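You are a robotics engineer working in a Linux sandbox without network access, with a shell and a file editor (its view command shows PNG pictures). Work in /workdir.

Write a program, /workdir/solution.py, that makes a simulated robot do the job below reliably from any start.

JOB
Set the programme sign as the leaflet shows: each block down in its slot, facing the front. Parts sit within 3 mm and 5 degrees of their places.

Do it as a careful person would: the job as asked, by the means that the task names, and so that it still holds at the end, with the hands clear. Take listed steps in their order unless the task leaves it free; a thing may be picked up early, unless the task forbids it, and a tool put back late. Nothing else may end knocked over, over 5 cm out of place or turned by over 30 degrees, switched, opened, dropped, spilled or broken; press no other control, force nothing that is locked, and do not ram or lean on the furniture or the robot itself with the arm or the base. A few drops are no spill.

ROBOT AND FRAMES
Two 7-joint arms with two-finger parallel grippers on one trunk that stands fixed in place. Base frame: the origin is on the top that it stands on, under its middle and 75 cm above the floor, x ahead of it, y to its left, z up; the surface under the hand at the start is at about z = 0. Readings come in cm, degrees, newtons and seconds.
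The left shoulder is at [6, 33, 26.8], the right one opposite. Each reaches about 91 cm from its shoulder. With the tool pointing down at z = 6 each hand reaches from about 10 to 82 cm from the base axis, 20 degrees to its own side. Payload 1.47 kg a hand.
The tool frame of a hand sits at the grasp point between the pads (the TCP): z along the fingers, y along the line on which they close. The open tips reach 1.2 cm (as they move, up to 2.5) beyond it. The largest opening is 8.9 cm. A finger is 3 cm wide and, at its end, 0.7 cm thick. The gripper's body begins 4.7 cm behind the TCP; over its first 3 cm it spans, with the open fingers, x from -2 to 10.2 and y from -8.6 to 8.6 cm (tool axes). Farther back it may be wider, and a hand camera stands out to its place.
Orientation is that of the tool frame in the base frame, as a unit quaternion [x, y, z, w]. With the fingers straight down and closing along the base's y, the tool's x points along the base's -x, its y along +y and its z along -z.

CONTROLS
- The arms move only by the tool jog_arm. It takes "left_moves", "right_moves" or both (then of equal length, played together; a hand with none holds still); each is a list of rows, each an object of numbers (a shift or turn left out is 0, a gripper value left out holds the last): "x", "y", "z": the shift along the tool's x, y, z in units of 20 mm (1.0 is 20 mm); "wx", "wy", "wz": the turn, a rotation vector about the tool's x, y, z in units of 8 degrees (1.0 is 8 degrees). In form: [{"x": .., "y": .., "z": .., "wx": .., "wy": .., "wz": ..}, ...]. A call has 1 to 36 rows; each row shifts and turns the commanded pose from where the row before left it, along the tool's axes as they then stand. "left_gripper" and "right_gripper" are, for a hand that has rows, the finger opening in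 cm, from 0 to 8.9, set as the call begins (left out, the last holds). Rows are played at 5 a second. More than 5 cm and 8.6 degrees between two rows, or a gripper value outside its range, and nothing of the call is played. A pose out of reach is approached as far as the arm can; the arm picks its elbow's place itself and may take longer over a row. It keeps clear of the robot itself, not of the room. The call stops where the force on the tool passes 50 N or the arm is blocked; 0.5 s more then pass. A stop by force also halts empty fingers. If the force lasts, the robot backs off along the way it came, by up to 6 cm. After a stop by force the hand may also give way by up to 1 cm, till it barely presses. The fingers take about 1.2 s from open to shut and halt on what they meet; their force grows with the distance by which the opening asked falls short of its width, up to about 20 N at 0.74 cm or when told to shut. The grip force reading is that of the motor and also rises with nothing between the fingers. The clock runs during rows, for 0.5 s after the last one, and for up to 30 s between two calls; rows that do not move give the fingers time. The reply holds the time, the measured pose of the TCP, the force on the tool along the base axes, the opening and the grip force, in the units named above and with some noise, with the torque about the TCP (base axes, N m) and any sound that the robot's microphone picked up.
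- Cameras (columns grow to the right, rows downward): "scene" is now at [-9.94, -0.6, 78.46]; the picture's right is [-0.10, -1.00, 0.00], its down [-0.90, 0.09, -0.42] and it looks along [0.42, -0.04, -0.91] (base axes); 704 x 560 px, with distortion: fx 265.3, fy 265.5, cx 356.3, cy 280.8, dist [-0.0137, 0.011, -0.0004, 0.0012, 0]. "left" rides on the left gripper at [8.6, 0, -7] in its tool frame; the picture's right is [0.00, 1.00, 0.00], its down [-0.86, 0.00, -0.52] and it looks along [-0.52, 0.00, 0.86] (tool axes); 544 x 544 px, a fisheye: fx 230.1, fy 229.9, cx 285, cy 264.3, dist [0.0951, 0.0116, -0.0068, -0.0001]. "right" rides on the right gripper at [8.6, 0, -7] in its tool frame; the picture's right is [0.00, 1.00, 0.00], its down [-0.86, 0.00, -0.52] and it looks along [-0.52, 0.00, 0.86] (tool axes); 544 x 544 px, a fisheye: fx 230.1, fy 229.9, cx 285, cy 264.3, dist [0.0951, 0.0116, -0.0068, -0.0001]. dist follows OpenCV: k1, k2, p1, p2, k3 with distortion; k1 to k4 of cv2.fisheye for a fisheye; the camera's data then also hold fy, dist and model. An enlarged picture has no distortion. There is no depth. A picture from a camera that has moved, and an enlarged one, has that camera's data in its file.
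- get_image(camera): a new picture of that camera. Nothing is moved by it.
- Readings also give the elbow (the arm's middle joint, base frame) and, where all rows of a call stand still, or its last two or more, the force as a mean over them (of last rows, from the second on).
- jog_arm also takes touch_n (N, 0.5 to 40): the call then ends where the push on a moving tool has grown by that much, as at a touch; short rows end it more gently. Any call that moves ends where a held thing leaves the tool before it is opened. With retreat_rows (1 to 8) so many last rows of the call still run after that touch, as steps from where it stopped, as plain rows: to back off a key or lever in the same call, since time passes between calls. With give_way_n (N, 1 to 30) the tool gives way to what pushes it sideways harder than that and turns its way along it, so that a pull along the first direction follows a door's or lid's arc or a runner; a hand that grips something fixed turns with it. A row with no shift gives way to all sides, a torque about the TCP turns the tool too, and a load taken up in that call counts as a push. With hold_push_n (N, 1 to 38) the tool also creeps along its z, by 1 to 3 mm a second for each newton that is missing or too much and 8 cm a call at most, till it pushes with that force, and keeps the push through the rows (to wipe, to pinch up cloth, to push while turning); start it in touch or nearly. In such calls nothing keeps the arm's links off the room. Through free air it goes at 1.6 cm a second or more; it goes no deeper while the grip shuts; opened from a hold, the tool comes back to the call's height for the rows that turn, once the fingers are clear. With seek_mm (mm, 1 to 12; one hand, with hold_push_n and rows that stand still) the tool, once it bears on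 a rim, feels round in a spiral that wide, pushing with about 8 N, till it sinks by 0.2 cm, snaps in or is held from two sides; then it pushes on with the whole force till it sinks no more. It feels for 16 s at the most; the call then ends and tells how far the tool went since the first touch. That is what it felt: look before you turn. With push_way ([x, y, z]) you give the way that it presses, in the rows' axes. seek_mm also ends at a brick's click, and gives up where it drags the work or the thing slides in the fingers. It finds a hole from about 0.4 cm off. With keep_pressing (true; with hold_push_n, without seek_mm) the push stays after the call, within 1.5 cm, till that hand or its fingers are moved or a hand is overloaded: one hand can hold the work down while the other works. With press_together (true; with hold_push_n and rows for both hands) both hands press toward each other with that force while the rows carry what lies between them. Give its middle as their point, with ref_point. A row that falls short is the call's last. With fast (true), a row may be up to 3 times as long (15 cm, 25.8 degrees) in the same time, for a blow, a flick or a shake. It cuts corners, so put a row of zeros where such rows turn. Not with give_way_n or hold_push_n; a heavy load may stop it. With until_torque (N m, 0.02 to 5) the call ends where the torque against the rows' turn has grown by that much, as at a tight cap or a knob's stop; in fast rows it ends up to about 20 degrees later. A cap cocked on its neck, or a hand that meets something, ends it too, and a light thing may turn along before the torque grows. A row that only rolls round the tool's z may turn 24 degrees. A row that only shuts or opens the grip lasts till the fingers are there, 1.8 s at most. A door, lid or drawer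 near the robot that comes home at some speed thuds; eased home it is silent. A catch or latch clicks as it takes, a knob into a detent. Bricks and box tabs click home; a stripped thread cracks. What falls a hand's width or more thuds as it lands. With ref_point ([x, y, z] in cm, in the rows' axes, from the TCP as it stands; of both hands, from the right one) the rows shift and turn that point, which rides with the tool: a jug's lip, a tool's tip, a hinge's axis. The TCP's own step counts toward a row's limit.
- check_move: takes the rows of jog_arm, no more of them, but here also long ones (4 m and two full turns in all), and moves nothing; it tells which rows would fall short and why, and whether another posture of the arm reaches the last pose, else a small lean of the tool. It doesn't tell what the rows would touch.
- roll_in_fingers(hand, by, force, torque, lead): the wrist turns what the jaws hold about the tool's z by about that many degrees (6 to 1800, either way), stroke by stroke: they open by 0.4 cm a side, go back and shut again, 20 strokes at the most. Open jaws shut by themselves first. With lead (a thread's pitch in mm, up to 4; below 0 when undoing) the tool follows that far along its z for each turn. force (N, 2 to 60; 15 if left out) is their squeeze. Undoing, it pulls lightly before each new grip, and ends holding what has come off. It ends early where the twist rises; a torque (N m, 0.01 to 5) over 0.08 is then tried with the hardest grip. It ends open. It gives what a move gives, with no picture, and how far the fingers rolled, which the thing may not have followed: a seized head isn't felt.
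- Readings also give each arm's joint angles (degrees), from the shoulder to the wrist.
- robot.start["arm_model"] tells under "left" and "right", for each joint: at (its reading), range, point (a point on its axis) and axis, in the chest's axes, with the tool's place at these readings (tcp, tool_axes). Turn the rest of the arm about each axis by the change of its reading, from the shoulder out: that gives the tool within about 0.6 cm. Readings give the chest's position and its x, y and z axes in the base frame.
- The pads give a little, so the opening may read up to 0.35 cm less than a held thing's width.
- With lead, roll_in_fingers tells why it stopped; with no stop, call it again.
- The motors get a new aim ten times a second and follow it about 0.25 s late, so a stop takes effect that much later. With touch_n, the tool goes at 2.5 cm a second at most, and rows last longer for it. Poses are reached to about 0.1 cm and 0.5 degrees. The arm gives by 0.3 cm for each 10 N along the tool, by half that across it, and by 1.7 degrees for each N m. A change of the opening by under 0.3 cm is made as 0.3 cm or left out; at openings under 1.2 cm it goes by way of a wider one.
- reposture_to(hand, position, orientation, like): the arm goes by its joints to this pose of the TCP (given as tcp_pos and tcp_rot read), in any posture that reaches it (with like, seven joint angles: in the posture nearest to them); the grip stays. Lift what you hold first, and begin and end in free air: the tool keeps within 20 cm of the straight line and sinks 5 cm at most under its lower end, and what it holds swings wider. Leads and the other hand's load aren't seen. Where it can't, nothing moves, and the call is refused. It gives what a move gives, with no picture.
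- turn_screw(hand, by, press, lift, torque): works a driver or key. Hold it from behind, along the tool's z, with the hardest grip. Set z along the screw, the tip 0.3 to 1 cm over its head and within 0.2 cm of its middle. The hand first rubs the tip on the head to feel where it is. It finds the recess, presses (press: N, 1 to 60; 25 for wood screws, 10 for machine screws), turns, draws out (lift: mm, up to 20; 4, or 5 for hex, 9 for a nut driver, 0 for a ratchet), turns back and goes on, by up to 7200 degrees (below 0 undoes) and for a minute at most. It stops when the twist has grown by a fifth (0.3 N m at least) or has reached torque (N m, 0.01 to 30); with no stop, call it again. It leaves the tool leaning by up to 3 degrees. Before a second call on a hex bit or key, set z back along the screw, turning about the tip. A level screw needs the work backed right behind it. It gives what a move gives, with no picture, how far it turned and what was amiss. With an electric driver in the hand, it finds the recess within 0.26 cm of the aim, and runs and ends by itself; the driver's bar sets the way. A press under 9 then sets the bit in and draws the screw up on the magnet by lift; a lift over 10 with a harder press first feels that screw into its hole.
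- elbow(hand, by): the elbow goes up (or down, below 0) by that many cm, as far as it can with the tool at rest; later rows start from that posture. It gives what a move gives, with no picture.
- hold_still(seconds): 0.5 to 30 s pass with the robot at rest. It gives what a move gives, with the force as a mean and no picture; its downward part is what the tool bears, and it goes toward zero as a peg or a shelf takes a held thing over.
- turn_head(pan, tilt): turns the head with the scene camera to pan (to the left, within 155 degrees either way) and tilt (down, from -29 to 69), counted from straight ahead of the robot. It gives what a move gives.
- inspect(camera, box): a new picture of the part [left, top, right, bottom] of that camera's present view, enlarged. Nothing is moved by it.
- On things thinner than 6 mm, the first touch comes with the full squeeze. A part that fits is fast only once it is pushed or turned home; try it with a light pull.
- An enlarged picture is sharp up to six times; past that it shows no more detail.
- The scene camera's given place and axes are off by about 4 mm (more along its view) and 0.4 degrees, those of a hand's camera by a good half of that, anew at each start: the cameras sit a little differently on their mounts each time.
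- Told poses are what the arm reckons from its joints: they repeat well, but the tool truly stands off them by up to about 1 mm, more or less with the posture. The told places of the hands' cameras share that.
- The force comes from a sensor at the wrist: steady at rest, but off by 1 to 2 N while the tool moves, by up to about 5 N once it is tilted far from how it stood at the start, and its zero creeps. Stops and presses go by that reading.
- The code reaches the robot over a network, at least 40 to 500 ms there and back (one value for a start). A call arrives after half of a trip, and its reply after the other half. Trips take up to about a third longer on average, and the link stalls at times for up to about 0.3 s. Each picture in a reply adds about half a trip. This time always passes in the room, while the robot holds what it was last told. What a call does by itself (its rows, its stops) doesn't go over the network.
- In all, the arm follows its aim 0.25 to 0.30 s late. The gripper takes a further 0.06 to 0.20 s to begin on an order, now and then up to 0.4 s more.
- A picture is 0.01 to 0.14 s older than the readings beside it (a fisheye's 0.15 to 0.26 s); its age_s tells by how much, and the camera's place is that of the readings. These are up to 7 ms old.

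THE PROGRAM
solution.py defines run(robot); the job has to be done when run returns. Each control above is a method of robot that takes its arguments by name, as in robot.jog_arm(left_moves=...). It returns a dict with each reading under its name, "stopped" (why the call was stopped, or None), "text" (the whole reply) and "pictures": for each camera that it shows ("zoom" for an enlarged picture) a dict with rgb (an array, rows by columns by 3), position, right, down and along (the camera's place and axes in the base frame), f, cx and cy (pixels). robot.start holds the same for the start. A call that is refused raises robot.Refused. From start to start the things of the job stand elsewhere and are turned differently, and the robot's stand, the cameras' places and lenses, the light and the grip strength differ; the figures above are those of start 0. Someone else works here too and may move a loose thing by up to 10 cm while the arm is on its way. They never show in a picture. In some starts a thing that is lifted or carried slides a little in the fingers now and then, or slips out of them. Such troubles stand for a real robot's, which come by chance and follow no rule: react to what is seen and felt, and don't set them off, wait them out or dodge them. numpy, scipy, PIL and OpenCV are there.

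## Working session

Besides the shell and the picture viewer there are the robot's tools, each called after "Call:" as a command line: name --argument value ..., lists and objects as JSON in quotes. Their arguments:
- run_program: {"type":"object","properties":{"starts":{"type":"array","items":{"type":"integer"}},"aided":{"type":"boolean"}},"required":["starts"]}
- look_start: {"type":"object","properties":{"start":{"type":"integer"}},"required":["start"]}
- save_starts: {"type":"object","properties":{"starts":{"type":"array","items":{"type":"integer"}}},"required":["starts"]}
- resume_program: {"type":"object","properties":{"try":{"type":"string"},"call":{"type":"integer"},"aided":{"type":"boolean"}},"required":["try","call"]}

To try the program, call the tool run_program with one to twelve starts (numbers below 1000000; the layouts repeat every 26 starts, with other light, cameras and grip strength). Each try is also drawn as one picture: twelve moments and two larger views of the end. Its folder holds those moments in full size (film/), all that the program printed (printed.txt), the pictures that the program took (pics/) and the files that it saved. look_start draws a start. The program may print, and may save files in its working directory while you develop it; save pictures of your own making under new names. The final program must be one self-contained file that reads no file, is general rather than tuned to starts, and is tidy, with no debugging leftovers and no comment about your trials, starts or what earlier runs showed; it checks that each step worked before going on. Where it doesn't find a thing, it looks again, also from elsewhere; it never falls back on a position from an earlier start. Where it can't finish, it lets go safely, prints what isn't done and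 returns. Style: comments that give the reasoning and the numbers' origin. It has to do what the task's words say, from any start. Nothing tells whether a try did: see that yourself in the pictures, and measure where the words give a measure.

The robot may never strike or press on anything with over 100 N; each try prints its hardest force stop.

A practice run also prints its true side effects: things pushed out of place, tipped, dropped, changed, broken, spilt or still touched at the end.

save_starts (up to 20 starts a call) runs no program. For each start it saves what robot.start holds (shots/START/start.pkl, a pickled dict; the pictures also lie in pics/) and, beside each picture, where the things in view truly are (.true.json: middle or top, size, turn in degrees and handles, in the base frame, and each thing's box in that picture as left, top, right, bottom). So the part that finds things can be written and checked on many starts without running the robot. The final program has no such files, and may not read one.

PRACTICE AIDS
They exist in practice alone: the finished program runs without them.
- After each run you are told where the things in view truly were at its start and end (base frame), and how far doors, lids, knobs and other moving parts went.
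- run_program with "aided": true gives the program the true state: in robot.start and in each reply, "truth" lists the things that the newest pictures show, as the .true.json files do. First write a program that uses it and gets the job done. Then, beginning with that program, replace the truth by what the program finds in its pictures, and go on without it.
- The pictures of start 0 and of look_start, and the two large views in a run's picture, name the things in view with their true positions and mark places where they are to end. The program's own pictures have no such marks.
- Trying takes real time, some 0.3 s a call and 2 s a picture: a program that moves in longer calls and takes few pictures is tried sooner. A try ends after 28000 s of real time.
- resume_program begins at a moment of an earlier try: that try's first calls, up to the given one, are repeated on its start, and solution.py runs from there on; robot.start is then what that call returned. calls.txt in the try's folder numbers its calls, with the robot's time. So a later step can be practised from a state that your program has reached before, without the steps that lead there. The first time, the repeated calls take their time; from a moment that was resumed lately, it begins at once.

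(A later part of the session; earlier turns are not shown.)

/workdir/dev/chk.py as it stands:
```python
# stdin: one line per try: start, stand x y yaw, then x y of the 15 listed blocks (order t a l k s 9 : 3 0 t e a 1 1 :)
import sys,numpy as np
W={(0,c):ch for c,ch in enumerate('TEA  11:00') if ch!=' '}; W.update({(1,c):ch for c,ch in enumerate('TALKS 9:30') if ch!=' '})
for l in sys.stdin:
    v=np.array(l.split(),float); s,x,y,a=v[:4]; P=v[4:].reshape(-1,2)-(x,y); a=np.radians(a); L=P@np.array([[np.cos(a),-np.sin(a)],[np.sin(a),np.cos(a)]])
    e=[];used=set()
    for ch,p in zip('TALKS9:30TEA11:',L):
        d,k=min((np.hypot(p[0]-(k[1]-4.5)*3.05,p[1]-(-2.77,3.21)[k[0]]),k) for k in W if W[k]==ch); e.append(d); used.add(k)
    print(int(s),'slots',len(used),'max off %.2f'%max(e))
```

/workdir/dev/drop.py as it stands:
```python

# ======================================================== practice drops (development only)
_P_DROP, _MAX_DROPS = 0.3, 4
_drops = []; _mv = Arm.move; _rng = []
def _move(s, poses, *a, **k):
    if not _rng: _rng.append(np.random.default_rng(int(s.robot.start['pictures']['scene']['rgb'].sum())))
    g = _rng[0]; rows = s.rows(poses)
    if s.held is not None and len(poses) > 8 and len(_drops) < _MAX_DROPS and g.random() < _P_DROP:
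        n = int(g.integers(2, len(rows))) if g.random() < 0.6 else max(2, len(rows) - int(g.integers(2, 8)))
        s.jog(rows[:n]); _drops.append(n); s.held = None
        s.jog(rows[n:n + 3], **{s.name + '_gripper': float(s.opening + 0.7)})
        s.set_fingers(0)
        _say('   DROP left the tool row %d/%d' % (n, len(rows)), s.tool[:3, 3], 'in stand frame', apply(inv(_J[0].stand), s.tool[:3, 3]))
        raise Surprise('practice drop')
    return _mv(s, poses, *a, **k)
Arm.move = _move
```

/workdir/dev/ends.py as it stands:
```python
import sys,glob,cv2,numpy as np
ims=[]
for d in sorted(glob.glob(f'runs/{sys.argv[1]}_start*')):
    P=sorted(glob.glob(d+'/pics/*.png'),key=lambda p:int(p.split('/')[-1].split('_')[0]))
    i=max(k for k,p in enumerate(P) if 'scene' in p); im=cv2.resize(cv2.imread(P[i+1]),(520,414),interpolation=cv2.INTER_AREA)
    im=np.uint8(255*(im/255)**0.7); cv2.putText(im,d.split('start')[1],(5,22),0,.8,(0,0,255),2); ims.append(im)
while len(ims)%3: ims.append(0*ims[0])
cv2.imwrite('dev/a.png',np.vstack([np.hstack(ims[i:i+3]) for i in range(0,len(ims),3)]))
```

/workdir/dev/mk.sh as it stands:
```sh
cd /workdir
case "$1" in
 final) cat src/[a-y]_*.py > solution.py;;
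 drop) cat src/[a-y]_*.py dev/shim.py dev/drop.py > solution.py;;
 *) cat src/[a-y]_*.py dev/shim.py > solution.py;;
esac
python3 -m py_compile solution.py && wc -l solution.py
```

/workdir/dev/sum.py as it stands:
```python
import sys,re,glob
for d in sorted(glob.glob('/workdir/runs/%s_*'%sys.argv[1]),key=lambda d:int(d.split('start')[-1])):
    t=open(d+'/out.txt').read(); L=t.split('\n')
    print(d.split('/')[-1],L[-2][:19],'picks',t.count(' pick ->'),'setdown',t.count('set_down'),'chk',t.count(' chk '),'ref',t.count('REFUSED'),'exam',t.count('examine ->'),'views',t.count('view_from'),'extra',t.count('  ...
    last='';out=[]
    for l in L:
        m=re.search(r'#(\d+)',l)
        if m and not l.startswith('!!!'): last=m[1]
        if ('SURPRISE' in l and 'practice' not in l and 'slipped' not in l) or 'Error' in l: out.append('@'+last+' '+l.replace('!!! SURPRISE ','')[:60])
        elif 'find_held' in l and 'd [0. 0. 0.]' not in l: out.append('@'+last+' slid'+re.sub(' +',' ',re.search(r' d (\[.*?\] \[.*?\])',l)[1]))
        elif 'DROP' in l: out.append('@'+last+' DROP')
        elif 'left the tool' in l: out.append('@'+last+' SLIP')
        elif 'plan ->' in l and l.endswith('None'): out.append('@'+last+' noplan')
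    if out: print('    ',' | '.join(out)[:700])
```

Call:
run_program --starts '[1119,1672,48,50]' --aided true

```text
start 1119: the program ran to its end; ended at 1186 s after 655 calls; force stops 0; side effects: none; picture: runs/027_start1119/film.png
truly, at the start (base frame, cm): stepped sign stand middle [23.5, 0.6, 3.4], turned -99.0 degrees; letter t block middle [20.9, 25.1, 3.2], turned -90.0 degrees; letter a block middle [20.2, -30.2, 3.2], turned -88.0 degrees; letter l block middle [28.3, 39.6, 3.2], turned -90.0 degrees; letter k block middle [20.9, 36.7, 3.2], turned -90.0 degrees; letter s block middle [35.9, 31.0, 3.2], turned -90.0 degrees; number nine block middle [28.0, -38.7, 3.2], turned -88.0 degrees; colon block middle [20.4, -36.0, 3.2], turned -88.0 degrees; number three block middle [27.4, -21.3, 3.2], turned -88.0 degrees; number zero block middle [35.2, -29.7, 3.2], turned -88.0 degrees; letter t block middle [35.9, 25.2, 3.2], turned -90.0 degrees; letter e block middle [28.4, 33.8, 3.2], turned -90.0 degrees; letter a block middle [20.0, -24.4, 3.2], turned -88.0 degrees; number one block middle [35.0, -23.9, 3.2], turned -88.0 degrees; number one block middle [35.4, -35.5, 3.2], turned -88.0 degrees; colon block middle [28.4, 22.2, 3.2], turned -90.0 degrees
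truly, at the end (base frame, cm): stepped sign stand middle [23.5, 0.6, 3.4], turned -100.0 degrees; letter t block middle [23.1, 14.6, 3.9], turned -99.0 degrees; letter a block middle [28.5, 10.6, 7.9], turned -100.0 degrees; letter l block middle [28.0, 7.7, 7.9], turned -100.0 degrees; letter k block middle [27.5, 4.6, 7.9], turned -99.0 degrees; letter s block middle [27.0, 1.6, 7.9], turned -99.0 degrees; number nine block middle [26.0, -4.4, 7.9], turned -100.0 degrees; colon block middle [19.5, -6.4, 3.9], turned -100.0 degrees; number three block middle [24.9, -10.4, 7.9], turned -100.0 degrees; number zero block middle [18.5, -12.5, 3.9], turned -100.0 degrees; letter t block middle [28.9, 13.6, 7.9], turned -100.0 degrees; letter e block middle [22.5, 11.6, 3.9], turned -99.0 degrees; letter a block middle [22.1, 8.6, 3.9], turned -99.0 degrees; number one block middle [20.5, -0.4, 3.9], turned -100.0 degrees; number one block middle [20.0, -3.5, 3.9], turned -99.0 degrees; colon block middle [25.4, -7.4, 7.9], turned -100.0 degrees
Looking again: practice: stuck
Looking again: the block cannot be lowered there
Looking again: practice drop
Looking again: practice drop
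The sign is set.

start 1672: the program ran to its end; ended at 1031 s after 584 calls; force stops 0; side effects: none; picture: runs/027_start1672/film.png
truly, at the start (base frame, cm): stepped sign stand middle [26.1, 2.8, 3.4], turned -39.0 degrees; letter t block middle [22.0, 25.4, 3.2], turned -90.0 degrees; letter a block middle [19.2, -29.0, 3.2], turned -95.0 degrees; letter l block middle [29.5, 39.9, 3.2], turned -90.0 degrees; letter k block middle [22.0, 37.0, 3.2], turned -90.0 degrees; letter s block middle [37.0, 31.2, 3.2], turned -90.0 degrees; number nine block middle [25.9, -38.4, 3.2], turned -95.0 degrees; colon block middle [18.7, -34.8, 3.2], turned -95.0 degrees; number three block middle [27.5, -21.0, 3.2], turned -95.0 degrees; number zero block middle [34.2, -30.4, 3.2], turned -95.0 degrees; letter t block middle [37.0, 25.4, 3.2], turned -90.0 degrees; letter e block middle [29.5, 34.1, 3.2], turned -90.0 degrees; letter a block middle [19.7, -23.2, 3.2], turned -95.0 degrees; number one block middle [34.7, -24.6, 3.2], turned -95.0 degrees; number one block middle [33.6, -36.2, 3.2], turned -95.0 degrees; colon block middle [29.5, 22.5, 3.2], turned -90.0 degrees
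truly, at the end (base frame, cm): stepped sign stand middle [26.0, 2.7, 3.4], turned -40.0 degrees; letter t block middle [13.7, 9.3, 3.9], turned -40.0 degrees; letter a block middle [19.8, 12.0, 7.9], turned -40.0 degrees; letter l block middle [22.2, 10.0, 7.9], turned -41.0 degrees; letter k block middle [24.5, 8.0, 7.9], turned -40.0 degrees; letter s block middle [26.8, 6.1, 7.9], turned -40.0 degrees; number nine block middle [31.5, 2.2, 7.9], turned -40.0 degrees; colon block middle [33.9, 0.3, 7.9], turned -40.0 degrees; number three block middle [36.2, -1.7, 7.9], turned -40.0 degrees; number zero block middle [32.4, -6.3, 3.9], turned -40.0 degrees; letter t block middle [17.5, 14.0, 7.9], turned -40.0 degrees; letter e block middle [16.0, 7.4, 3.9], turned -40.0 degrees; letter a block middle [18.3, 5.4, 3.9], turned -40.0 degrees; number one block middle [25.4, -0.5, 3.9], turned -39.0 degrees; number one block middle [27.7, -2.4, 3.9], turned -40.0 degrees; colon block middle [30.1, -4.4, 3.9], turned -40.0 degrees
Looking again: practice: stuck
Looking again: the block cannot be lowered there
Looking again: practice drop
Looking again: practice drop
The sign is set.

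start 48: the program ran to its end; ended at 1077 s after 667 calls; force stops 0; side effects: none; picture: runs/027_start48/film.png
truly, at the start (base frame, cm): stepped sign stand middle [18.7, -0.3, 3.4], turned -73.0 degrees; letter t block middle [17.0, 25.4, 3.2], turned -90.0 degrees; letter a block middle [17.0, -31.2, 3.2], turned -90.0 degrees; letter l block middle [24.5, 39.9, 3.2], turned -90.0 degrees; letter k block middle [17.0, 37.0, 3.2], turned -90.0 degrees; letter s block middle [32.0, 31.2, 3.2], turned -90.0 degrees; number nine block middle [24.5, -39.9, 3.2], turned -90.0 degrees; colon block middle [17.0, -37.0, 3.2], turned -90.0 degrees; number three block middle [24.5, -22.5, 3.2], turned -90.0 degrees; number zero block middle [32.0, -31.2, 3.2], turned -90.0 degrees; letter t block middle [32.0, 25.4, 3.2], turned -90.0 degrees; letter e block middle [24.5, 34.1, 3.2], turned -90.0 degrees; letter a block middle [17.0, -25.4, 3.2], turned -90.0 degrees; number one block middle [32.0, -25.4, 3.2], turned -90.0 degrees; number one block middle [32.0, -37.0, 3.2], turned -90.0 degrees; colon block middle [24.5, 22.5, 3.2], turned -90.0 degrees
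truly, at the end (base frame, cm): stepped sign stand middle [18.7, -0.3, 3.4], turned -73.0 degrees; letter t block middle [12.1, 12.0, 3.9], turned -73.0 degrees; letter a block middle [18.7, 10.8, 7.9], turned -74.0 degrees; letter l block middle [19.6, 7.8, 7.9], turned -73.0 degrees; letter k block middle [20.5, 4.9, 7.9], turned -73.0 degrees; letter s block middle [21.3, 2.0, 7.9], turned -74.0 degrees; number nine block middle [23.1, -3.8, 7.9], turned -73.0 degrees; colon block middle [18.2, -8.4, 3.9], turned -73.0 degrees; number three block middle [24.8, -9.7, 7.9], turned -73.0 degrees; number zero block middle [20.0, -14.3, 3.9], turned -74.0 degrees; letter t block middle [17.9, 13.7, 7.9], turned -73.0 degrees; letter e block middle [13.0, 9.1, 3.9], turned -74.0 degrees; letter a block middle [13.8, 6.2, 3.9], turned -73.0 degrees; number one block middle [16.4, -2.6, 3.9], turned -74.0 degrees; number one block middle [17.3, -5.6, 3.9], turned -74.0 degrees; colon block middle [24.0, -6.8, 7.9], turned -73.0 degrees
Looking again: practice: stuck
Looking again: the block cannot be lowered there
Looking again: practice drop
The sign is set.

start 50: the program ran to its end; ended at 1289 s after 824 calls; force stops 0; side effects: none; picture: runs/027_start50/film.png
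truly, at the start (base frame, cm): stepped sign stand middle [24.4, -5.3, 3.4], turned -91.0 degrees; letter t block middle [16.6, 19.7, 3.2], turned -91.0 degrees; letter a block middle [17.4, -36.0, 3.2], turned -87.0 degrees; letter l block middle [24.3, 34.1, 3.2], turned -91.0 degrees; letter k block middle [16.7, 31.3, 3.2], turned -91.0 degrees; letter s block middle [31.7, 25.3, 3.2], turned -91.0 degrees; number nine block middle [25.3, -44.3, 3.2], turned -87.0 degrees; colon block middle [17.6, -41.8, 3.2], turned -87.0 degrees; number three block middle [26.3, -27.1, 3.2], turned 89.0 degrees; number zero block middle [32.3, -35.3, 3.2], turned -87.0 degrees; letter t block middle [31.6, 19.5, 3.2], turned -91.0 degrees; letter e block middle [24.2, 28.3, 3.2], turned -91.0 degrees; letter a block middle [17.1, -30.2, 3.2], turned -87.0 degrees; number one block middle [32.1, -29.5, 3.2], turned -87.0 degrees; number one block middle [32.6, -41.1, 3.2], turned -87.0 degrees; colon block middle [24.0, 16.7, 3.2], turned -91.0 degrees
truly, at the end (base frame, cm): stepped sign stand middle [24.4, -5.3, 3.4], turned -91.0 degrees; letter t block middle [22.0, 8.5, 3.9], turned -92.0 degrees; letter a block middle [27.9, 5.3, 7.9], turned -92.0 degrees; letter l block middle [27.8, 2.3, 7.9], turned -92.0 degrees; letter k block middle [27.8, -0.8, 7.9], turned -91.0 degrees; letter s block middle [27.6, -3.8, 7.9], turned -91.0 degrees; number nine block middle [27.5, -9.9, 7.9], turned -92.0 degrees; colon block middle [27.4, -13.0, 7.9], turned -91.0 degrees; number three block middle [27.4, -16.0, 7.9], turned -92.0 degrees; number zero block middle [21.3, -15.9, 3.9], turned -92.0 degrees; letter t block middle [28.0, 8.3, 7.9], turned -92.0 degrees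; letter e block middle [21.9, 5.5, 3.9], turned -92.0 degrees; letter a block middle [21.8, 2.4, 3.9], turned -91.0 degrees; number one block middle [21.6, -6.7, 3.9], turned -92.0 degrees; number one block middle [21.5, -9.7, 3.9], turned -92.0 degrees; colon block middle [21.4, -12.8, 3.9], turned -91.0 degrees
Looking again: practice: stuck
Looking again: the block cannot be lowered there
Looking again: the fingers did not get down to the block
Looking again: practice drop
Looking again: practice drop
Looking again: the block slipped out of the fingers
The sign is set.
```

```bash
cd /workdir; export OMP_NUM_THREADS=1; python3 dev/sum.py 027 | cut -c1-330; grep -B6 "did not get down" runs/027_start50/out.txt | cut -c1-220; python3 dev/brief.py 027_start50 0 200 | cut -c1-700; sh dev/mk.sh final; cp solution.py runs/028.py
```

```text
027_start48 calls 667 real 509  picks 23 setdown 5 chk 20 ref 0 exam 3 views 6 extra 0
     @57 there is no place to set the block down | @57 the block cannot be lowered there | @568 DROP
027_start50 calls 824 real 640  picks 25 setdown 5 chk 37 ref 0 exam 7 views 18 extra 2
     @63 there is no place to set the block down | @63 the block cannot be lowered there | @155 the fingers did not get down to the block | @178 DROP | @418 DROP | @609 SLIP
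027_start1119 calls 655 real 550  picks 22 setdown 3 chk 9 ref 0 exam 4 views 10 extra 0
     @63 there is no place to set the block down | @63 the block cannot be lowered there | @150 DROP | @191 DROP
027_start1672 calls 584 real 498  picks 21 setdown 2 chk 0 ref 0 exam 2 views 4 extra 0
     @62 there is no place to set the block down | @62 the block cannot be lowered there | @176 DROP | @221 DROP
   #142 chk right: row 1, 2 (row 1: the arm would meet the robot's body; short by 2.7 cm and 7.0 degrees; no clear posture reaches the last pose from here)
   #144 chk right: row 1, 2 (row 1: the arm would meet the robot's body; short by 2.7 cm and 7.0 degrees; no clear posture reaches the last pose from here)
   #147 chk left: row 1, 2 (row 1: the arm would meet the robot's body; short by 0.9 cm and 1.0 degrees; no clear posture reaches the last pose from here)
#151 t254 plan -> (0, 2) A@[ 16.98 -30.22   3.2 ] [-86.2   0.1  -0.1]P q0.96 ('right', 'w1.2', '[-0.27  0.    3.13] [  0.  -45.1   0. ]', 'SLOT', 'tilt 45')
   #155 extra {'right hand out of reach, approached as far as the arm can': "row 7 (row 7: the arm would meet the robot's body; short by 0.4 cm and 0.0 degrees)"}
#155 t261 feel -> err [ 0.4   0.03 -0.38]
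!!! SURPRISE the fingers did not get down to the block
63 !there is no place to set the block do | 63 !the block cannot be lowered there | 90 ex T up(10.5,-11.9,2.3)65 q.88 | 94 T rw1.2>SLOT | 155 !the fingers did not get down to the b | 
178 DROP
1560 solution.py
```

Call:
run_program --starts '[2843,2870,2897,2924,2951,2978,3005,3032,3059]' --aided false

```text
start 2843: the program ran to its end; ended at 779 s after 502 calls; force stops 0; side effects: none; picture: runs/028_start2843/film.png
truly, at the start (base frame, cm): stepped sign stand middle [25.9, 0.5, 3.4], turned 108.0 degrees; letter t block middle [22.0, 25.4, 3.2], turned -90.0 degrees; letter a block middle [22.3, -30.2, 3.2], turned -92.0 degrees; letter l block middle [29.5, 39.9, 3.2], turned -90.0 degrees; letter k block middle [22.0, 37.0, 3.2], turned -90.0 degrees; letter s block middle [37.0, 31.2, 3.2], turned -90.0 degrees; number nine block middle [29.4, -39.2, 3.2], turned -92.0 degrees; colon block middle [22.0, -36.0, 3.2], turned -92.0 degrees; number three block middle [30.1, -21.8, 3.2], turned -92.0 degrees; number zero block middle [37.3, -30.8, 3.2], turned -92.0 degrees; letter t block middle [37.0, 25.4, 3.2], turned -90.0 degrees; letter e block middle [29.5, 34.1, 3.2], turned -90.0 degrees; letter a block middle [22.5, -24.4, 3.2], turned -92.0 degrees; number one block middle [37.5, -25.0, 3.2], turned -92.0 degrees; number one block middle [37.0, -36.6, 3.2], turned -92.0 degrees; colon block middle [29.5, 22.5, 3.2], turned -90.0 degrees
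truly, at the end (base frame, cm): stepped sign stand middle [25.9, 0.5, 3.4], turned 108.0 degrees; letter t block middle [27.1, -13.6, 7.9], turned 108.0 degrees; letter a block middle [26.2, -10.7, 7.9], turned 109.0 degrees; letter l block middle [25.2, -7.8, 7.9], turned 108.0 degrees; letter k block middle [24.2, -4.9, 7.9], turned 108.0 degrees; letter s block middle [23.3, -2.0, 7.9], turned 109.0 degrees; number nine block middle [21.4, 3.8, 7.9], turned 108.0 degrees; colon block middle [20.4, 6.7, 7.9], turned 109.0 degrees; number three block middle [19.5, 9.6, 7.9], turned 108.0 degrees; number zero block middle [24.1, 14.4, 3.9], turned 109.0 degrees; letter t block middle [32.9, -11.7, 3.9], turned 109.0 degrees; letter e block middle [31.8, -8.7, 3.9], turned 109.0 degrees; letter a block middle [30.9, -5.9, 3.9], turned 109.0 degrees; number one block middle [28.0, 2.8, 3.9], turned 108.0 degrees; number one block middle [27.1, 5.7, 3.9], turned 108.0 degrees; colon block middle [26.1, 8.6, 3.9], turned 109.0 degrees
Looking again: the block slipped out of the fingers
The sign is set.

start 2870: the program ran to its end; ended at 826 s after 473 calls; force stops 0; side effects: none; picture: runs/028_start2870/film.png
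truly, at the start (base frame, cm): stepped sign stand middle [24.7, -4.7, 3.4], turned -122.0 degrees; letter t block middle [22.0, 20.4, 3.2], turned -90.0 degrees; letter a block middle [20.3, -35.3, 3.2], turned -89.0 degrees; letter l block middle [29.5, 34.9, 3.2], turned -90.0 degrees; letter k block middle [22.0, 32.0, 3.2], turned -90.0 degrees; letter s block middle [37.0, 26.2, 3.2], turned -90.0 degrees; number nine block middle [28.0, -43.8, 3.2], turned -89.0 degrees; colon block middle [20.5, -41.1, 3.2], turned -89.0 degrees; number three block middle [27.7, -26.4, 3.2], turned -89.0 degrees; number zero block middle [35.3, -35.0, 3.2], turned -89.0 degrees; letter t block middle [37.0, 20.4, 3.2], turned -90.0 degrees; letter e block middle [29.5, 29.1, 3.2], turned -90.0 degrees; letter a block middle [20.2, -29.5, 3.2], turned -89.0 degrees; number one block middle [35.2, -29.2, 3.2], turned -89.0 degrees; number one block middle [35.5, -40.8, 3.2], turned -89.0 degrees; colon block middle [29.5, 17.5, 3.2], turned -90.0 degrees
truly, at the end (base frame, cm): stepped sign stand middle [24.7, -4.7, 3.4], turned -122.0 degrees; letter t block middle [34.6, 5.3, 7.9], turned -122.0 degrees; letter a block middle [33.0, 2.7, 7.9], turned -122.0 degrees; letter l block middle [31.4, 0.1, 7.9], turned -122.0 degrees; letter k block middle [29.9, -2.5, 7.9], turned -122.0 degrees; letter s block middle [28.2, -5.1, 7.9], turned -122.0 degrees; number nine block middle [25.0, -10.3, 7.9], turned -122.0 degrees; colon block middle [23.5, -12.9, 7.9], turned -122.0 degrees; number three block middle [21.8, -15.5, 7.9], turned -122.0 degrees; number zero block middle [15.1, -15.0, 3.9], turned -122.0 degrees; letter t block middle [29.5, 8.4, 3.9], turned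 -121.0 degrees; letter e block middle [27.9, 5.8, 3.9], turned -122.0 degrees; letter a block middle [26.3, 3.2, 3.9], turned -122.0 degrees; number one block middle [21.5, -4.6, 3.9], turned -122.0 degrees; number one block middle [20.0, -7.1, 3.9], turned -122.0 degrees; colon block middle [18.4, -9.7, 3.9], turned -122.0 degrees
The sign is set.

start 2897: the program ran to its end; ended at 724 s after 484 calls; force stops 0; side effects: none; picture: runs/028_start2897/film.png
truly, at the start (base frame, cm): stepped sign stand middle [28.4, 5.7, 3.4], turned -91.0 degrees; letter t block middle [22.0, 30.4, 3.2], turned -90.0 degrees; letter a block middle [20.5, -24.9, 3.2], turned -93.0 degrees; letter l block middle [29.5, 44.9, 3.2], turned -90.0 degrees; letter k block middle [22.0, 42.0, 3.2], turned -90.0 degrees; letter s block middle [37.0, 36.2, 3.2], turned -90.0 degrees; number nine block middle [27.5, -34.0, 3.2], turned -93.0 degrees; colon block middle [20.2, -30.7, 3.2], turned -93.0 degrees; number three block middle [28.4, -16.6, 3.2], turned -93.0 degrees; number zero block middle [35.4, -25.7, 3.2], turned -93.0 degrees; letter t block middle [37.0, 30.4, 3.2], turned -90.0 degrees; letter e block middle [29.5, 39.1, 3.2], turned -90.0 degrees; letter a block middle [20.8, -19.1, 3.2], turned -93.0 degrees; number one block middle [35.8, -19.9, 3.2], turned -93.0 degrees; number one block middle [35.1, -31.5, 3.2], turned -93.0 degrees; colon block middle [29.5, 27.5, 3.2], turned -90.0 degrees
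truly, at the end (base frame, cm): stepped sign stand middle [28.5, 5.7, 3.4], turned -91.0 degrees; letter t block middle [26.0, 19.5, 3.9], turned -92.0 degrees; letter a block middle [31.9, 16.3, 7.9], turned -92.0 degrees; letter l block middle [31.9, 13.3, 7.9], turned -91.0 degrees; letter k block middle [31.8, 10.2, 7.9], turned -91.0 degrees; letter s block middle [31.7, 7.1, 7.9], turned -91.0 degrees; number nine block middle [31.6, 1.1, 7.9], turned -91.0 degrees; colon block middle [25.5, -1.9, 3.9], turned -91.0 degrees; number three block middle [31.4, -5.0, 7.9], turned -91.0 degrees; number zero block middle [25.5, -4.9, 3.9], turned -92.0 degrees; letter t block middle [32.0, 19.4, 7.9], turned -92.0 degrees; letter e block middle [25.9, 16.4, 3.9], turned -91.0 degrees; letter a block middle [25.9, 13.3, 3.9], turned -91.0 degrees; number one block middle [25.7, 4.2, 3.9], turned -92.0 degrees; number one block middle [25.6, 1.2, 3.9], turned -91.0 degrees; colon block middle [31.5, -2.0, 7.9], turned -91.0 degrees
The sign is set.

start 2924: the program ran to its end; ended at 940 s after 530 calls; force stops 0; side effects: none; picture: runs/028_start2924/film.png
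truly, at the start (base frame, cm): stepped sign stand middle [30.7, -0.1, 3.4], turned 104.0 degrees; letter t block middle [22.0, 25.4, 3.2], turned -90.0 degrees; letter a block middle [22.0, -31.2, 3.2], turned -90.0 degrees; letter l block middle [29.5, 39.9, 3.2], turned -90.0 degrees; letter k block middle [22.0, 37.0, 3.2], turned -90.0 degrees; letter s block middle [37.0, 31.2, 3.2], turned -90.0 degrees; number nine block middle [29.5, -39.9, 3.2], turned -90.0 degrees; colon block middle [22.0, -37.0, 3.2], turned -90.0 degrees; number three block middle [29.5, -22.5, 3.2], turned -90.0 degrees; number zero block middle [37.0, -31.2, 3.2], turned -90.0 degrees; letter t block middle [37.0, 25.4, 3.2], turned -90.0 degrees; letter e block middle [29.5, 34.1, 3.2], turned -90.0 degrees; letter a block middle [22.0, -25.4, 3.2], turned -90.0 degrees; number one block middle [37.0, -25.4, 3.2], turned -90.0 degrees; number one block middle [37.0, -37.0, 3.2], turned -90.0 degrees; colon block middle [29.5, 22.5, 3.2], turned -90.0 degrees
truly, at the end (base frame, cm): stepped sign stand middle [30.6, -0.2, 3.4], turned 103.0 degrees; letter t block middle [30.6, -14.3, 7.9], turned 103.0 degrees; letter a block middle [29.9, -11.3, 7.9], turned 103.0 degrees; letter l block middle [29.2, -8.3, 7.9], turned 103.0 degrees; letter k block middle [28.5, -5.3, 7.9], turned 104.0 degrees; letter s block middle [27.9, -2.4, 7.9], turned 103.0 degrees; number nine block middle [26.5, 3.6, 7.9], turned 103.0 degrees; colon block middle [25.7, 6.6, 7.9], turned 103.0 degrees; number three block middle [25.0, 9.5, 7.9], turned 103.0 degrees; number zero block middle [30.1, 13.9, 3.9], turned 103.0 degrees; letter t block middle [36.5, -12.8, 3.9], turned 103.0 degrees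; letter e block middle [35.8, -9.9, 3.9], turned 103.0 degrees; letter a block middle [35.1, -6.9, 3.9], turned 103.0 degrees; number one block middle [33.0, 2.0, 3.9], turned 103.0 degrees; number one block middle [32.3, 5.0, 3.9], turned 103.0 degrees; colon block middle [31.5, 7.9, 3.9], turned 103.0 degrees
Looking again: the block slipped out of the fingers
Looking again: the block slipped out of the fingers
The sign is set.

start 2951: the program ran to its end; ended at 846 s after 542 calls; force stops 0; side effects: none; picture: runs/028_start2951/film.png
truly, at the start (base frame, cm): stepped sign stand middle [20.9, -5.4, 3.4], turned -91.0 degrees; letter t block middle [17.8, 19.2, 3.2], turned -88.0 degrees; letter a block middle [17.0, -36.2, 3.2], turned -90.0 degrees; letter l block middle [24.8, 33.9, 3.2], turned -88.0 degrees; letter k block middle [17.4, 30.8, 3.2], turned -88.0 degrees; letter s block middle [32.6, 25.5, 3.2], turned -88.0 degrees; number nine block middle [24.5, -44.9, 3.2], turned -90.0 degrees; colon block middle [17.0, -42.0, 3.2], turned -90.0 degrees; number three block middle [24.5, -27.5, 3.2], turned -90.0 degrees; number zero block middle [32.0, -36.2, 3.2], turned -90.0 degrees; letter t block middle [32.7, 19.7, 3.2], turned -88.0 degrees; letter e block middle [25.0, 28.1, 3.2], turned -88.0 degrees; letter a block middle [17.0, -30.4, 3.2], turned -90.0 degrees; number one block middle [32.0, -30.4, 3.2], turned -90.0 degrees; number one block middle [32.0, -42.0, 3.2], turned -90.0 degrees; colon block middle [25.3, 16.6, 3.2], turned -88.0 degrees
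truly, at the end (base frame, cm): stepped sign stand middle [20.9, -5.4, 3.4], turned -91.0 degrees; letter t block middle [18.3, 8.3, 3.9], turned -91.0 degrees; letter a block middle [24.2, 5.2, 7.9], turned -91.0 degrees; letter l block middle [24.1, 2.2, 7.9], turned -91.0 degrees; letter k block middle [24.2, -0.9, 7.9], turned -91.0 degrees; letter s block middle [24.1, -4.0, 7.9], turned -91.0 degrees; number nine block middle [24.0, -10.1, 7.9], turned -91.0 degrees; colon block middle [24.0, -13.1, 7.9], turned -91.0 degrees; number three block middle [23.9, -16.2, 7.9], turned -91.0 degrees; number zero block middle [17.9, -19.2, 3.9], turned -90.0 degrees; letter t block middle [24.3, 8.2, 7.9], turned -91.0 degrees; letter e block middle [18.2, 5.3, 3.9], turned -91.0 degrees; letter a block middle [18.2, 2.2, 3.9], turned -91.0 degrees; number one block middle [18.0, -6.9, 3.9], turned -91.0 degrees; number one block middle [18.0, -10.0, 3.9], turned -91.0 degrees; colon block middle [18.0, -13.1, 3.9], turned -91.0 degrees
The sign is set.

start 2978: the program ran to its end; ended at 737 s after 480 calls; force stops 0; side effects: none; picture: runs/028_start2978/film.png
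truly, at the start (base frame, cm): stepped sign stand middle [26.5, -1.0, 3.4], turned -128.0 degrees; letter t block middle [18.9, 25.0, 3.2], turned -90.0 degrees; letter a block middle [21.6, -31.0, 3.2], turned -90.0 degrees; letter l block middle [26.4, 39.5, 3.2], turned -90.0 degrees; letter k block middle [18.9, 36.6, 3.2], turned -90.0 degrees; letter s block middle [33.9, 30.8, 3.2], turned -90.0 degrees; number nine block middle [29.1, -39.7, 3.2], turned -90.0 degrees; colon block middle [21.6, -36.8, 3.2], turned -90.0 degrees; number three block middle [29.1, -22.3, 3.2], turned -90.0 degrees; number zero block middle [36.6, -31.0, 3.2], turned -90.0 degrees; letter t block middle [33.9, 25.0, 3.2], turned -90.0 degrees; letter e block middle [26.4, 33.7, 3.2], turned -90.0 degrees; letter a block middle [21.6, -25.2, 3.2], turned -90.0 degrees; number one block middle [36.6, -25.2, 3.2], turned -90.0 degrees; number one block middle [36.6, -36.8, 3.2], turned -90.0 degrees; colon block middle [26.4, 22.1, 3.2], turned -90.0 degrees
truly, at the end (base frame, cm): stepped sign stand middle [26.5, -1.0, 3.4], turned -128.0 degrees; letter t block middle [37.5, 7.9, 7.9], turned -128.0 degrees; letter a block middle [35.6, 5.5, 7.9], turned -128.0 degrees; letter l block middle [33.7, 3.1, 7.9], turned -128.0 degrees; letter k block middle [31.9, 0.7, 7.9], turned -129.0 degrees; letter s block middle [29.9, -1.7, 7.9], turned -128.0 degrees; number nine block middle [26.2, -6.5, 7.9], turned -128.0 degrees; colon block middle [24.3, -8.9, 7.9], turned -129.0 degrees; number three block middle [22.4, -11.3, 7.9], turned -128.0 degrees; number zero block middle [15.9, -10.1, 3.9], turned -128.0 degrees; letter t block middle [32.7, 11.5, 3.9], turned -128.0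 degrees; letter e block middle [30.8, 9.2, 3.9], turned -128.0 degrees; letter a block middle [29.0, 6.8, 3.9], turned -128.0 degrees; number one block middle [23.3, -0.4, 3.9], turned -128.0 degrees; number one block middle [21.5, -2.9, 3.9], turned -128.0 degrees; colon block middle [19.6, -5.3, 3.9], turned -128.0 degrees
The sign is set.

start 3005: the program ran to its end; ended at 685 s after 468 calls; force stops 0; side effects: none; picture: runs/028_start3005/film.png
truly, at the start (base frame, cm): stepped sign stand middle [24.5, -3.2, 3.4], turned -30.0 degrees; letter t block middle [23.3, 22.9, 3.2], turned -86.0 degrees; letter a block middle [22.0, -31.2, 3.2], turned -90.0 degrees; letter l block middle [29.7, 37.9, 3.2], turned -86.0 degrees; letter k block middle [22.4, 34.5, 3.2], turned -86.0 degrees; letter s block middle [37.8, 29.8, 3.2], turned -86.0 degrees; number nine block middle [29.5, -39.9, 3.2], turned -90.0 degrees; colon block middle [22.0, -37.0, 3.2], turned -90.0 degrees; number three block middle [29.5, -22.5, 3.2], turned -90.0 degrees; number zero block middle [37.0, -31.2, 3.2], turned -90.0 degrees; letter t block middle [38.3, 24.0, 3.2], turned -86.0 degrees; letter e block middle [30.1, 32.1, 3.2], turned -86.0 degrees; letter a block middle [22.0, -25.4, 3.2], turned -90.0 degrees; number one block middle [37.0, -25.4, 3.2], turned -90.0 degrees; number one block middle [37.0, -37.0, 3.2], turned -90.0 degrees; colon block middle [31.0, 20.6, 3.2], turned -86.0 degrees
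truly, at the end (base frame, cm): stepped sign stand middle [24.5, -3.2, 3.4], turned -30.0 degrees; letter t block middle [11.2, 1.1, 3.9], turned -30.0 degrees; letter a block middle [16.8, 4.8, 7.9], turned -30.0 degrees; letter l block middle [19.4, 3.4, 7.9], turned -29.0 degrees; letter k block middle [22.1, 1.8, 7.9], turned -29.0 degrees; letter s block middle [24.7, 0.3, 7.9], turned -30.0 degrees; number nine block middle [30.1, -2.7, 7.9], turned -29.0 degrees; colon block middle [29.7, -9.4, 3.9], turned -29.0 degrees; number three block middle [35.4, -5.7, 7.9], turned -30.0 degrees; number zero block middle [32.4, -10.9, 3.9], turned -30.0 degrees; letter t block middle [14.1, 6.3, 7.9], turned -30.0 degrees; letter e block middle [13.8, -0.3, 3.9], turned -30.0 degrees; letter a block middle [16.4, -1.9, 3.9], turned -30.0 degrees; number one block middle [24.4, -6.4, 3.9], turned -30.0 degrees; number one block middle [27.1, -7.9, 3.9], turned -30.0 degrees; colon block middle [32.7, -4.2, 7.9], turned -30.0 degrees
The sign is set.

start 3032: the program ran to its end; ended at 719 s after 484 calls; force stops 0; side effects: none; picture: runs/028_start3032/film.png
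truly, at the start (base frame, cm): stepped sign stand middle [23.8, -0.5, 3.4], turned 163.0 degrees; letter t block middle [22.7, 23.0, 3.2], turned -84.0 degrees; letter a block middle [21.7, -30.7, 3.2], turned -81.0 degrees; letter l block middle [28.8, 38.2, 3.2], turned -84.0 degrees; letter k block middle [21.6, 34.6, 3.2], turned -84.0 degrees; letter s block middle [37.1, 30.3, 3.2], turned -84.0 degrees; number nine block middle [30.5, -38.1, 3.2], turned -81.0 degrees; colon block middle [22.7, -36.4, 3.2], turned -81.0 degrees; number three block middle [27.8, -20.9, 3.2], turned -81.0 degrees; number zero block middle [36.6, -28.4, 3.2], turned -81.0 degrees; letter t block middle [37.7, 24.5, 3.2], turned -84.0 degrees; letter e block middle [29.3, 32.4, 3.2], turned -84.0 degrees; letter a block middle [20.8, -25.0, 3.2], turned -81.0 degrees; number one block middle [33.4, -21.3, 3.2], turned -95.0 degrees; number one block middle [37.5, -34.1, 3.2], turned -81.0 degrees; colon block middle [30.5, 20.9, 3.2], turned -84.0 degrees
truly, at the end (base frame, cm): stepped sign stand middle [23.8, -0.5, 3.4], turned 163.0 degrees; letter t block middle [36.0, -7.7, 7.9], turned 162.0 degrees; letter a block middle [33.0, -6.7, 7.9], turned 163.0 degrees; letter l block middle [30.1, -5.9, 7.9], turned 163.0 degrees; letter k block middle [27.2, -4.9, 7.9], turned 163.0 degrees; letter s block middle [24.3, -4.1, 7.9], turned 163.0 degrees; number nine block middle [18.5, -2.2, 7.9], turned 163.0 degrees; colon block middle [15.6, -1.3, 7.9], turned 163.0 degrees; number three block middle [12.6, -0.4, 7.9], turned 163.0 degrees; number zero block middle [9.8, 0.5, 7.9], turned 163.0 degrees; letter t block middle [37.8, -2.0, 3.9], turned 163.0 degrees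; letter e block middle [34.8, -1.1, 3.9], turned 162.0 degrees; letter a block middle [31.9, -0.2, 3.9], turned 163.0 degrees; number one block middle [23.1, 2.6, 3.9], turned 163.0 degrees; number one block middle [20.2, 3.5, 3.9], turned 163.0 degrees; colon block middle [17.3, 4.4, 3.9], turned 163.0 degrees
The sign is set.

start 3059: the program ran to its end; ended at 759 s after 474 calls; force stops 0; side effects: none; picture: runs/028_start3059/film.png
truly, at the start (base frame, cm): stepped sign stand middle [24.9, -3.5, 3.4], turned -145.0 degrees; letter t block middle [18.7, 25.3, 3.2], turned -90.0 degrees; letter a block middle [22.0, -31.2, 3.2], turned -90.0 degrees; letter l block middle [26.1, 39.9, 3.2], turned -90.0 degrees; letter k block middle [18.6, 36.9, 3.2], turned -90.0 degrees; letter s block middle [33.7, 31.2, 3.2], turned -90.0 degrees; number nine block middle [29.5, -39.9, 3.2], turned -90.0 degrees; colon block middle [22.0, -37.0, 3.2], turned -90.0 degrees; number three block middle [29.5, -22.5, 3.2], turned -90.0 degrees; number zero block middle [37.0, -31.2, 3.2], turned -90.0 degrees; letter t block middle [33.7, 25.4, 3.2], turned -90.0 degrees; letter e block middle [26.2, 34.1, 3.2], turned -90.0 degrees; letter a block middle [22.0, -25.4, 3.2], turned -90.0 degrees; number one block middle [37.0, -25.4, 3.2], turned -90.0 degrees; number one block middle [37.0, -37.0, 3.2], turned -90.0 degrees; colon block middle [26.3, 22.5, 3.2], turned -90.0 degrees
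truly, at the end (base frame, cm): stepped sign stand middle [24.9, -3.5, 3.4], turned -145.0 degrees; letter t block middle [38.0, 1.8, 7.9], turned -145.0 degrees; letter a block middle [35.5, 0.0, 7.9], turned -146.0 degrees; letter l block middle [33.0, -1.7, 7.9], turned -144.0 degrees; letter k block middle [30.5, -3.5, 7.9], turned -146.0 degrees; letter s block middle [28.0, -5.2, 7.9], turned -145.0 degrees; number nine block middle [23.0, -8.8, 7.9], turned -145.0 degrees; colon block middle [20.5, -10.6, 7.9], turned -145.0 degrees; number three block middle [18.0, -12.3, 7.9], turned -145.0 degrees; number zero block middle [12.1, -9.2, 3.9], turned -144.0 degrees; letter t block middle [34.5, 6.7, 3.9], turned -146.0 degrees; letter e block middle [32.0, 4.9, 3.9], turned -145.0 degrees; letter a block middle [29.5, 3.2, 3.9], turned -145.0 degrees; number one block middle [22.0, -2.1, 3.9], turned -145.0 degrees; number one block middle [19.5, -3.9, 3.9], turned -144.0 degrees; colon block middle [17.0, -5.6, 3.9], turned -144.0 degrees
The sign is set.
```

```bash
cd /workdir; export OMP_NUM_THREADS=1; python3 dev/chk.py <<'E'
2843 25.9 0.5 108 27.1 -13.6 26.2 -10.7 25.2 -7.8 24.2 -4.9 23.3 -2.0 21.4 3.8 20.4 6.7 19.5 9.6 24.1 14.4 32.9 -11.7 31.8 -8.7 30.9 -5.9 28.0 2.8 27.1 5.7 26.1 8.6
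2870 24.7 -4.7 -122 34.6 5.3 33.0 2.7 31.4 0.1 29.9 -2.5 28.2 -5.1 25.0 -10.3 23.5 -12.9 21.8 -15.5 15.1 -15.0 29.5 8.4 27.9 5.8 26.3 3.2 21.5 -4.6 20.0 -7.1 18.4 -9.7
2897 28.5 5.7 -91 26.0 19.5 31.9 16.3 31.9 13.3 31.8 10.2 31.7 7.1 31.6 1.1 25.5 -1.9 31.4 -5.0 25.5 -4.9 32.0 19.4 25.9 16.4 25.9 13.3 25.7 4.2 25.6 1.2 31.5 -2.0
2924 30.6 -0.2 103 30.6 -14.3 29.9 -11.3 29.2 -8.3 28.5 -5.3 27.9 -2.4 26.5 3.6 25.7 6.6 25.0 9.5 30.1 13.9 36.5 -12.8 35.8 -9.9 35.1 -6.9 33.0 2.0 32.3 5.0 31.5 7.9
2951 20.9 -5.4 -91 18.3 8.3 24.2 5.2 24.1 2.2 24.2 -0.9 24.1 -4.0 24.0 -10.1 24.0 -13.1 23.9 -16.2 17.9 -19.2 24.3 8.2 18.2 5.3 18.2 2.2 18.0 -6.9 18.0 -10.0 18.0 -13.1
2978 26.5 -1.0 -128 37.5 7.9 35.6 5.5 33.7 3.1 31.9 0.7 29.9 -1.7 26.2 -6.5 24.3 -8.9 22.4 -11.3 15.9 -10.1 32.7 11.5 30.8 9.2 29.0 6.8 23.3 -0.4 21.5 -2.9 19.6 -5.3
3005 24.5 -3.2 -30 11.2 1.1 16.8 4.8 19.4 3.4 22.1 1.8 24.7 0.3 30.1 -2.7 29.7 -9.4 35.4 -5.7 32.4 -10.9 14.1 6.3 13.8 -0.3 16.4 -1.9 24.4 -6.4 27.1 -7.9 32.7 -4.2
3032 23.8 -0.5 163 36.0 -7.7 33.0 -6.7 30.1 -5.9 27.2 -4.9 24.3 -4.1 18.5 -2.2 15.6 -1.3 12.6 -0.4 9.8 0.5 37.8 -2.0 34.8 -1.1 31.9 -0.2 23.1 2.6 20.2 3.5 17.3 4.4
3059 24.9 -3.5 -145 38.0 1.8 35.5 0.0 33.0 -1.7 30.5 -3.5 28.0 -5.2 23.0 -8.8 20.5 -10.6 18.0 -12.3 12.1 -9.2 34.5 6.7 32.0 4.9 29.5 3.2 22.0 -2.1 19.5 -3.9 17.0 -5.6
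E
python3 dev/ends.py 028
```

```text
2843 slots 15 max off 0.19
2870 slots 15 max off 0.13
2897 slots 15 max off 0.13
2924 slots 15 max off 0.19
2951 slots 15 max off 0.15
2978 slots 15 max off 0.12
3005 slots 15 max off 0.19
3032 slots 15 max off 0.15
3059 slots 15 max off 0.10
```

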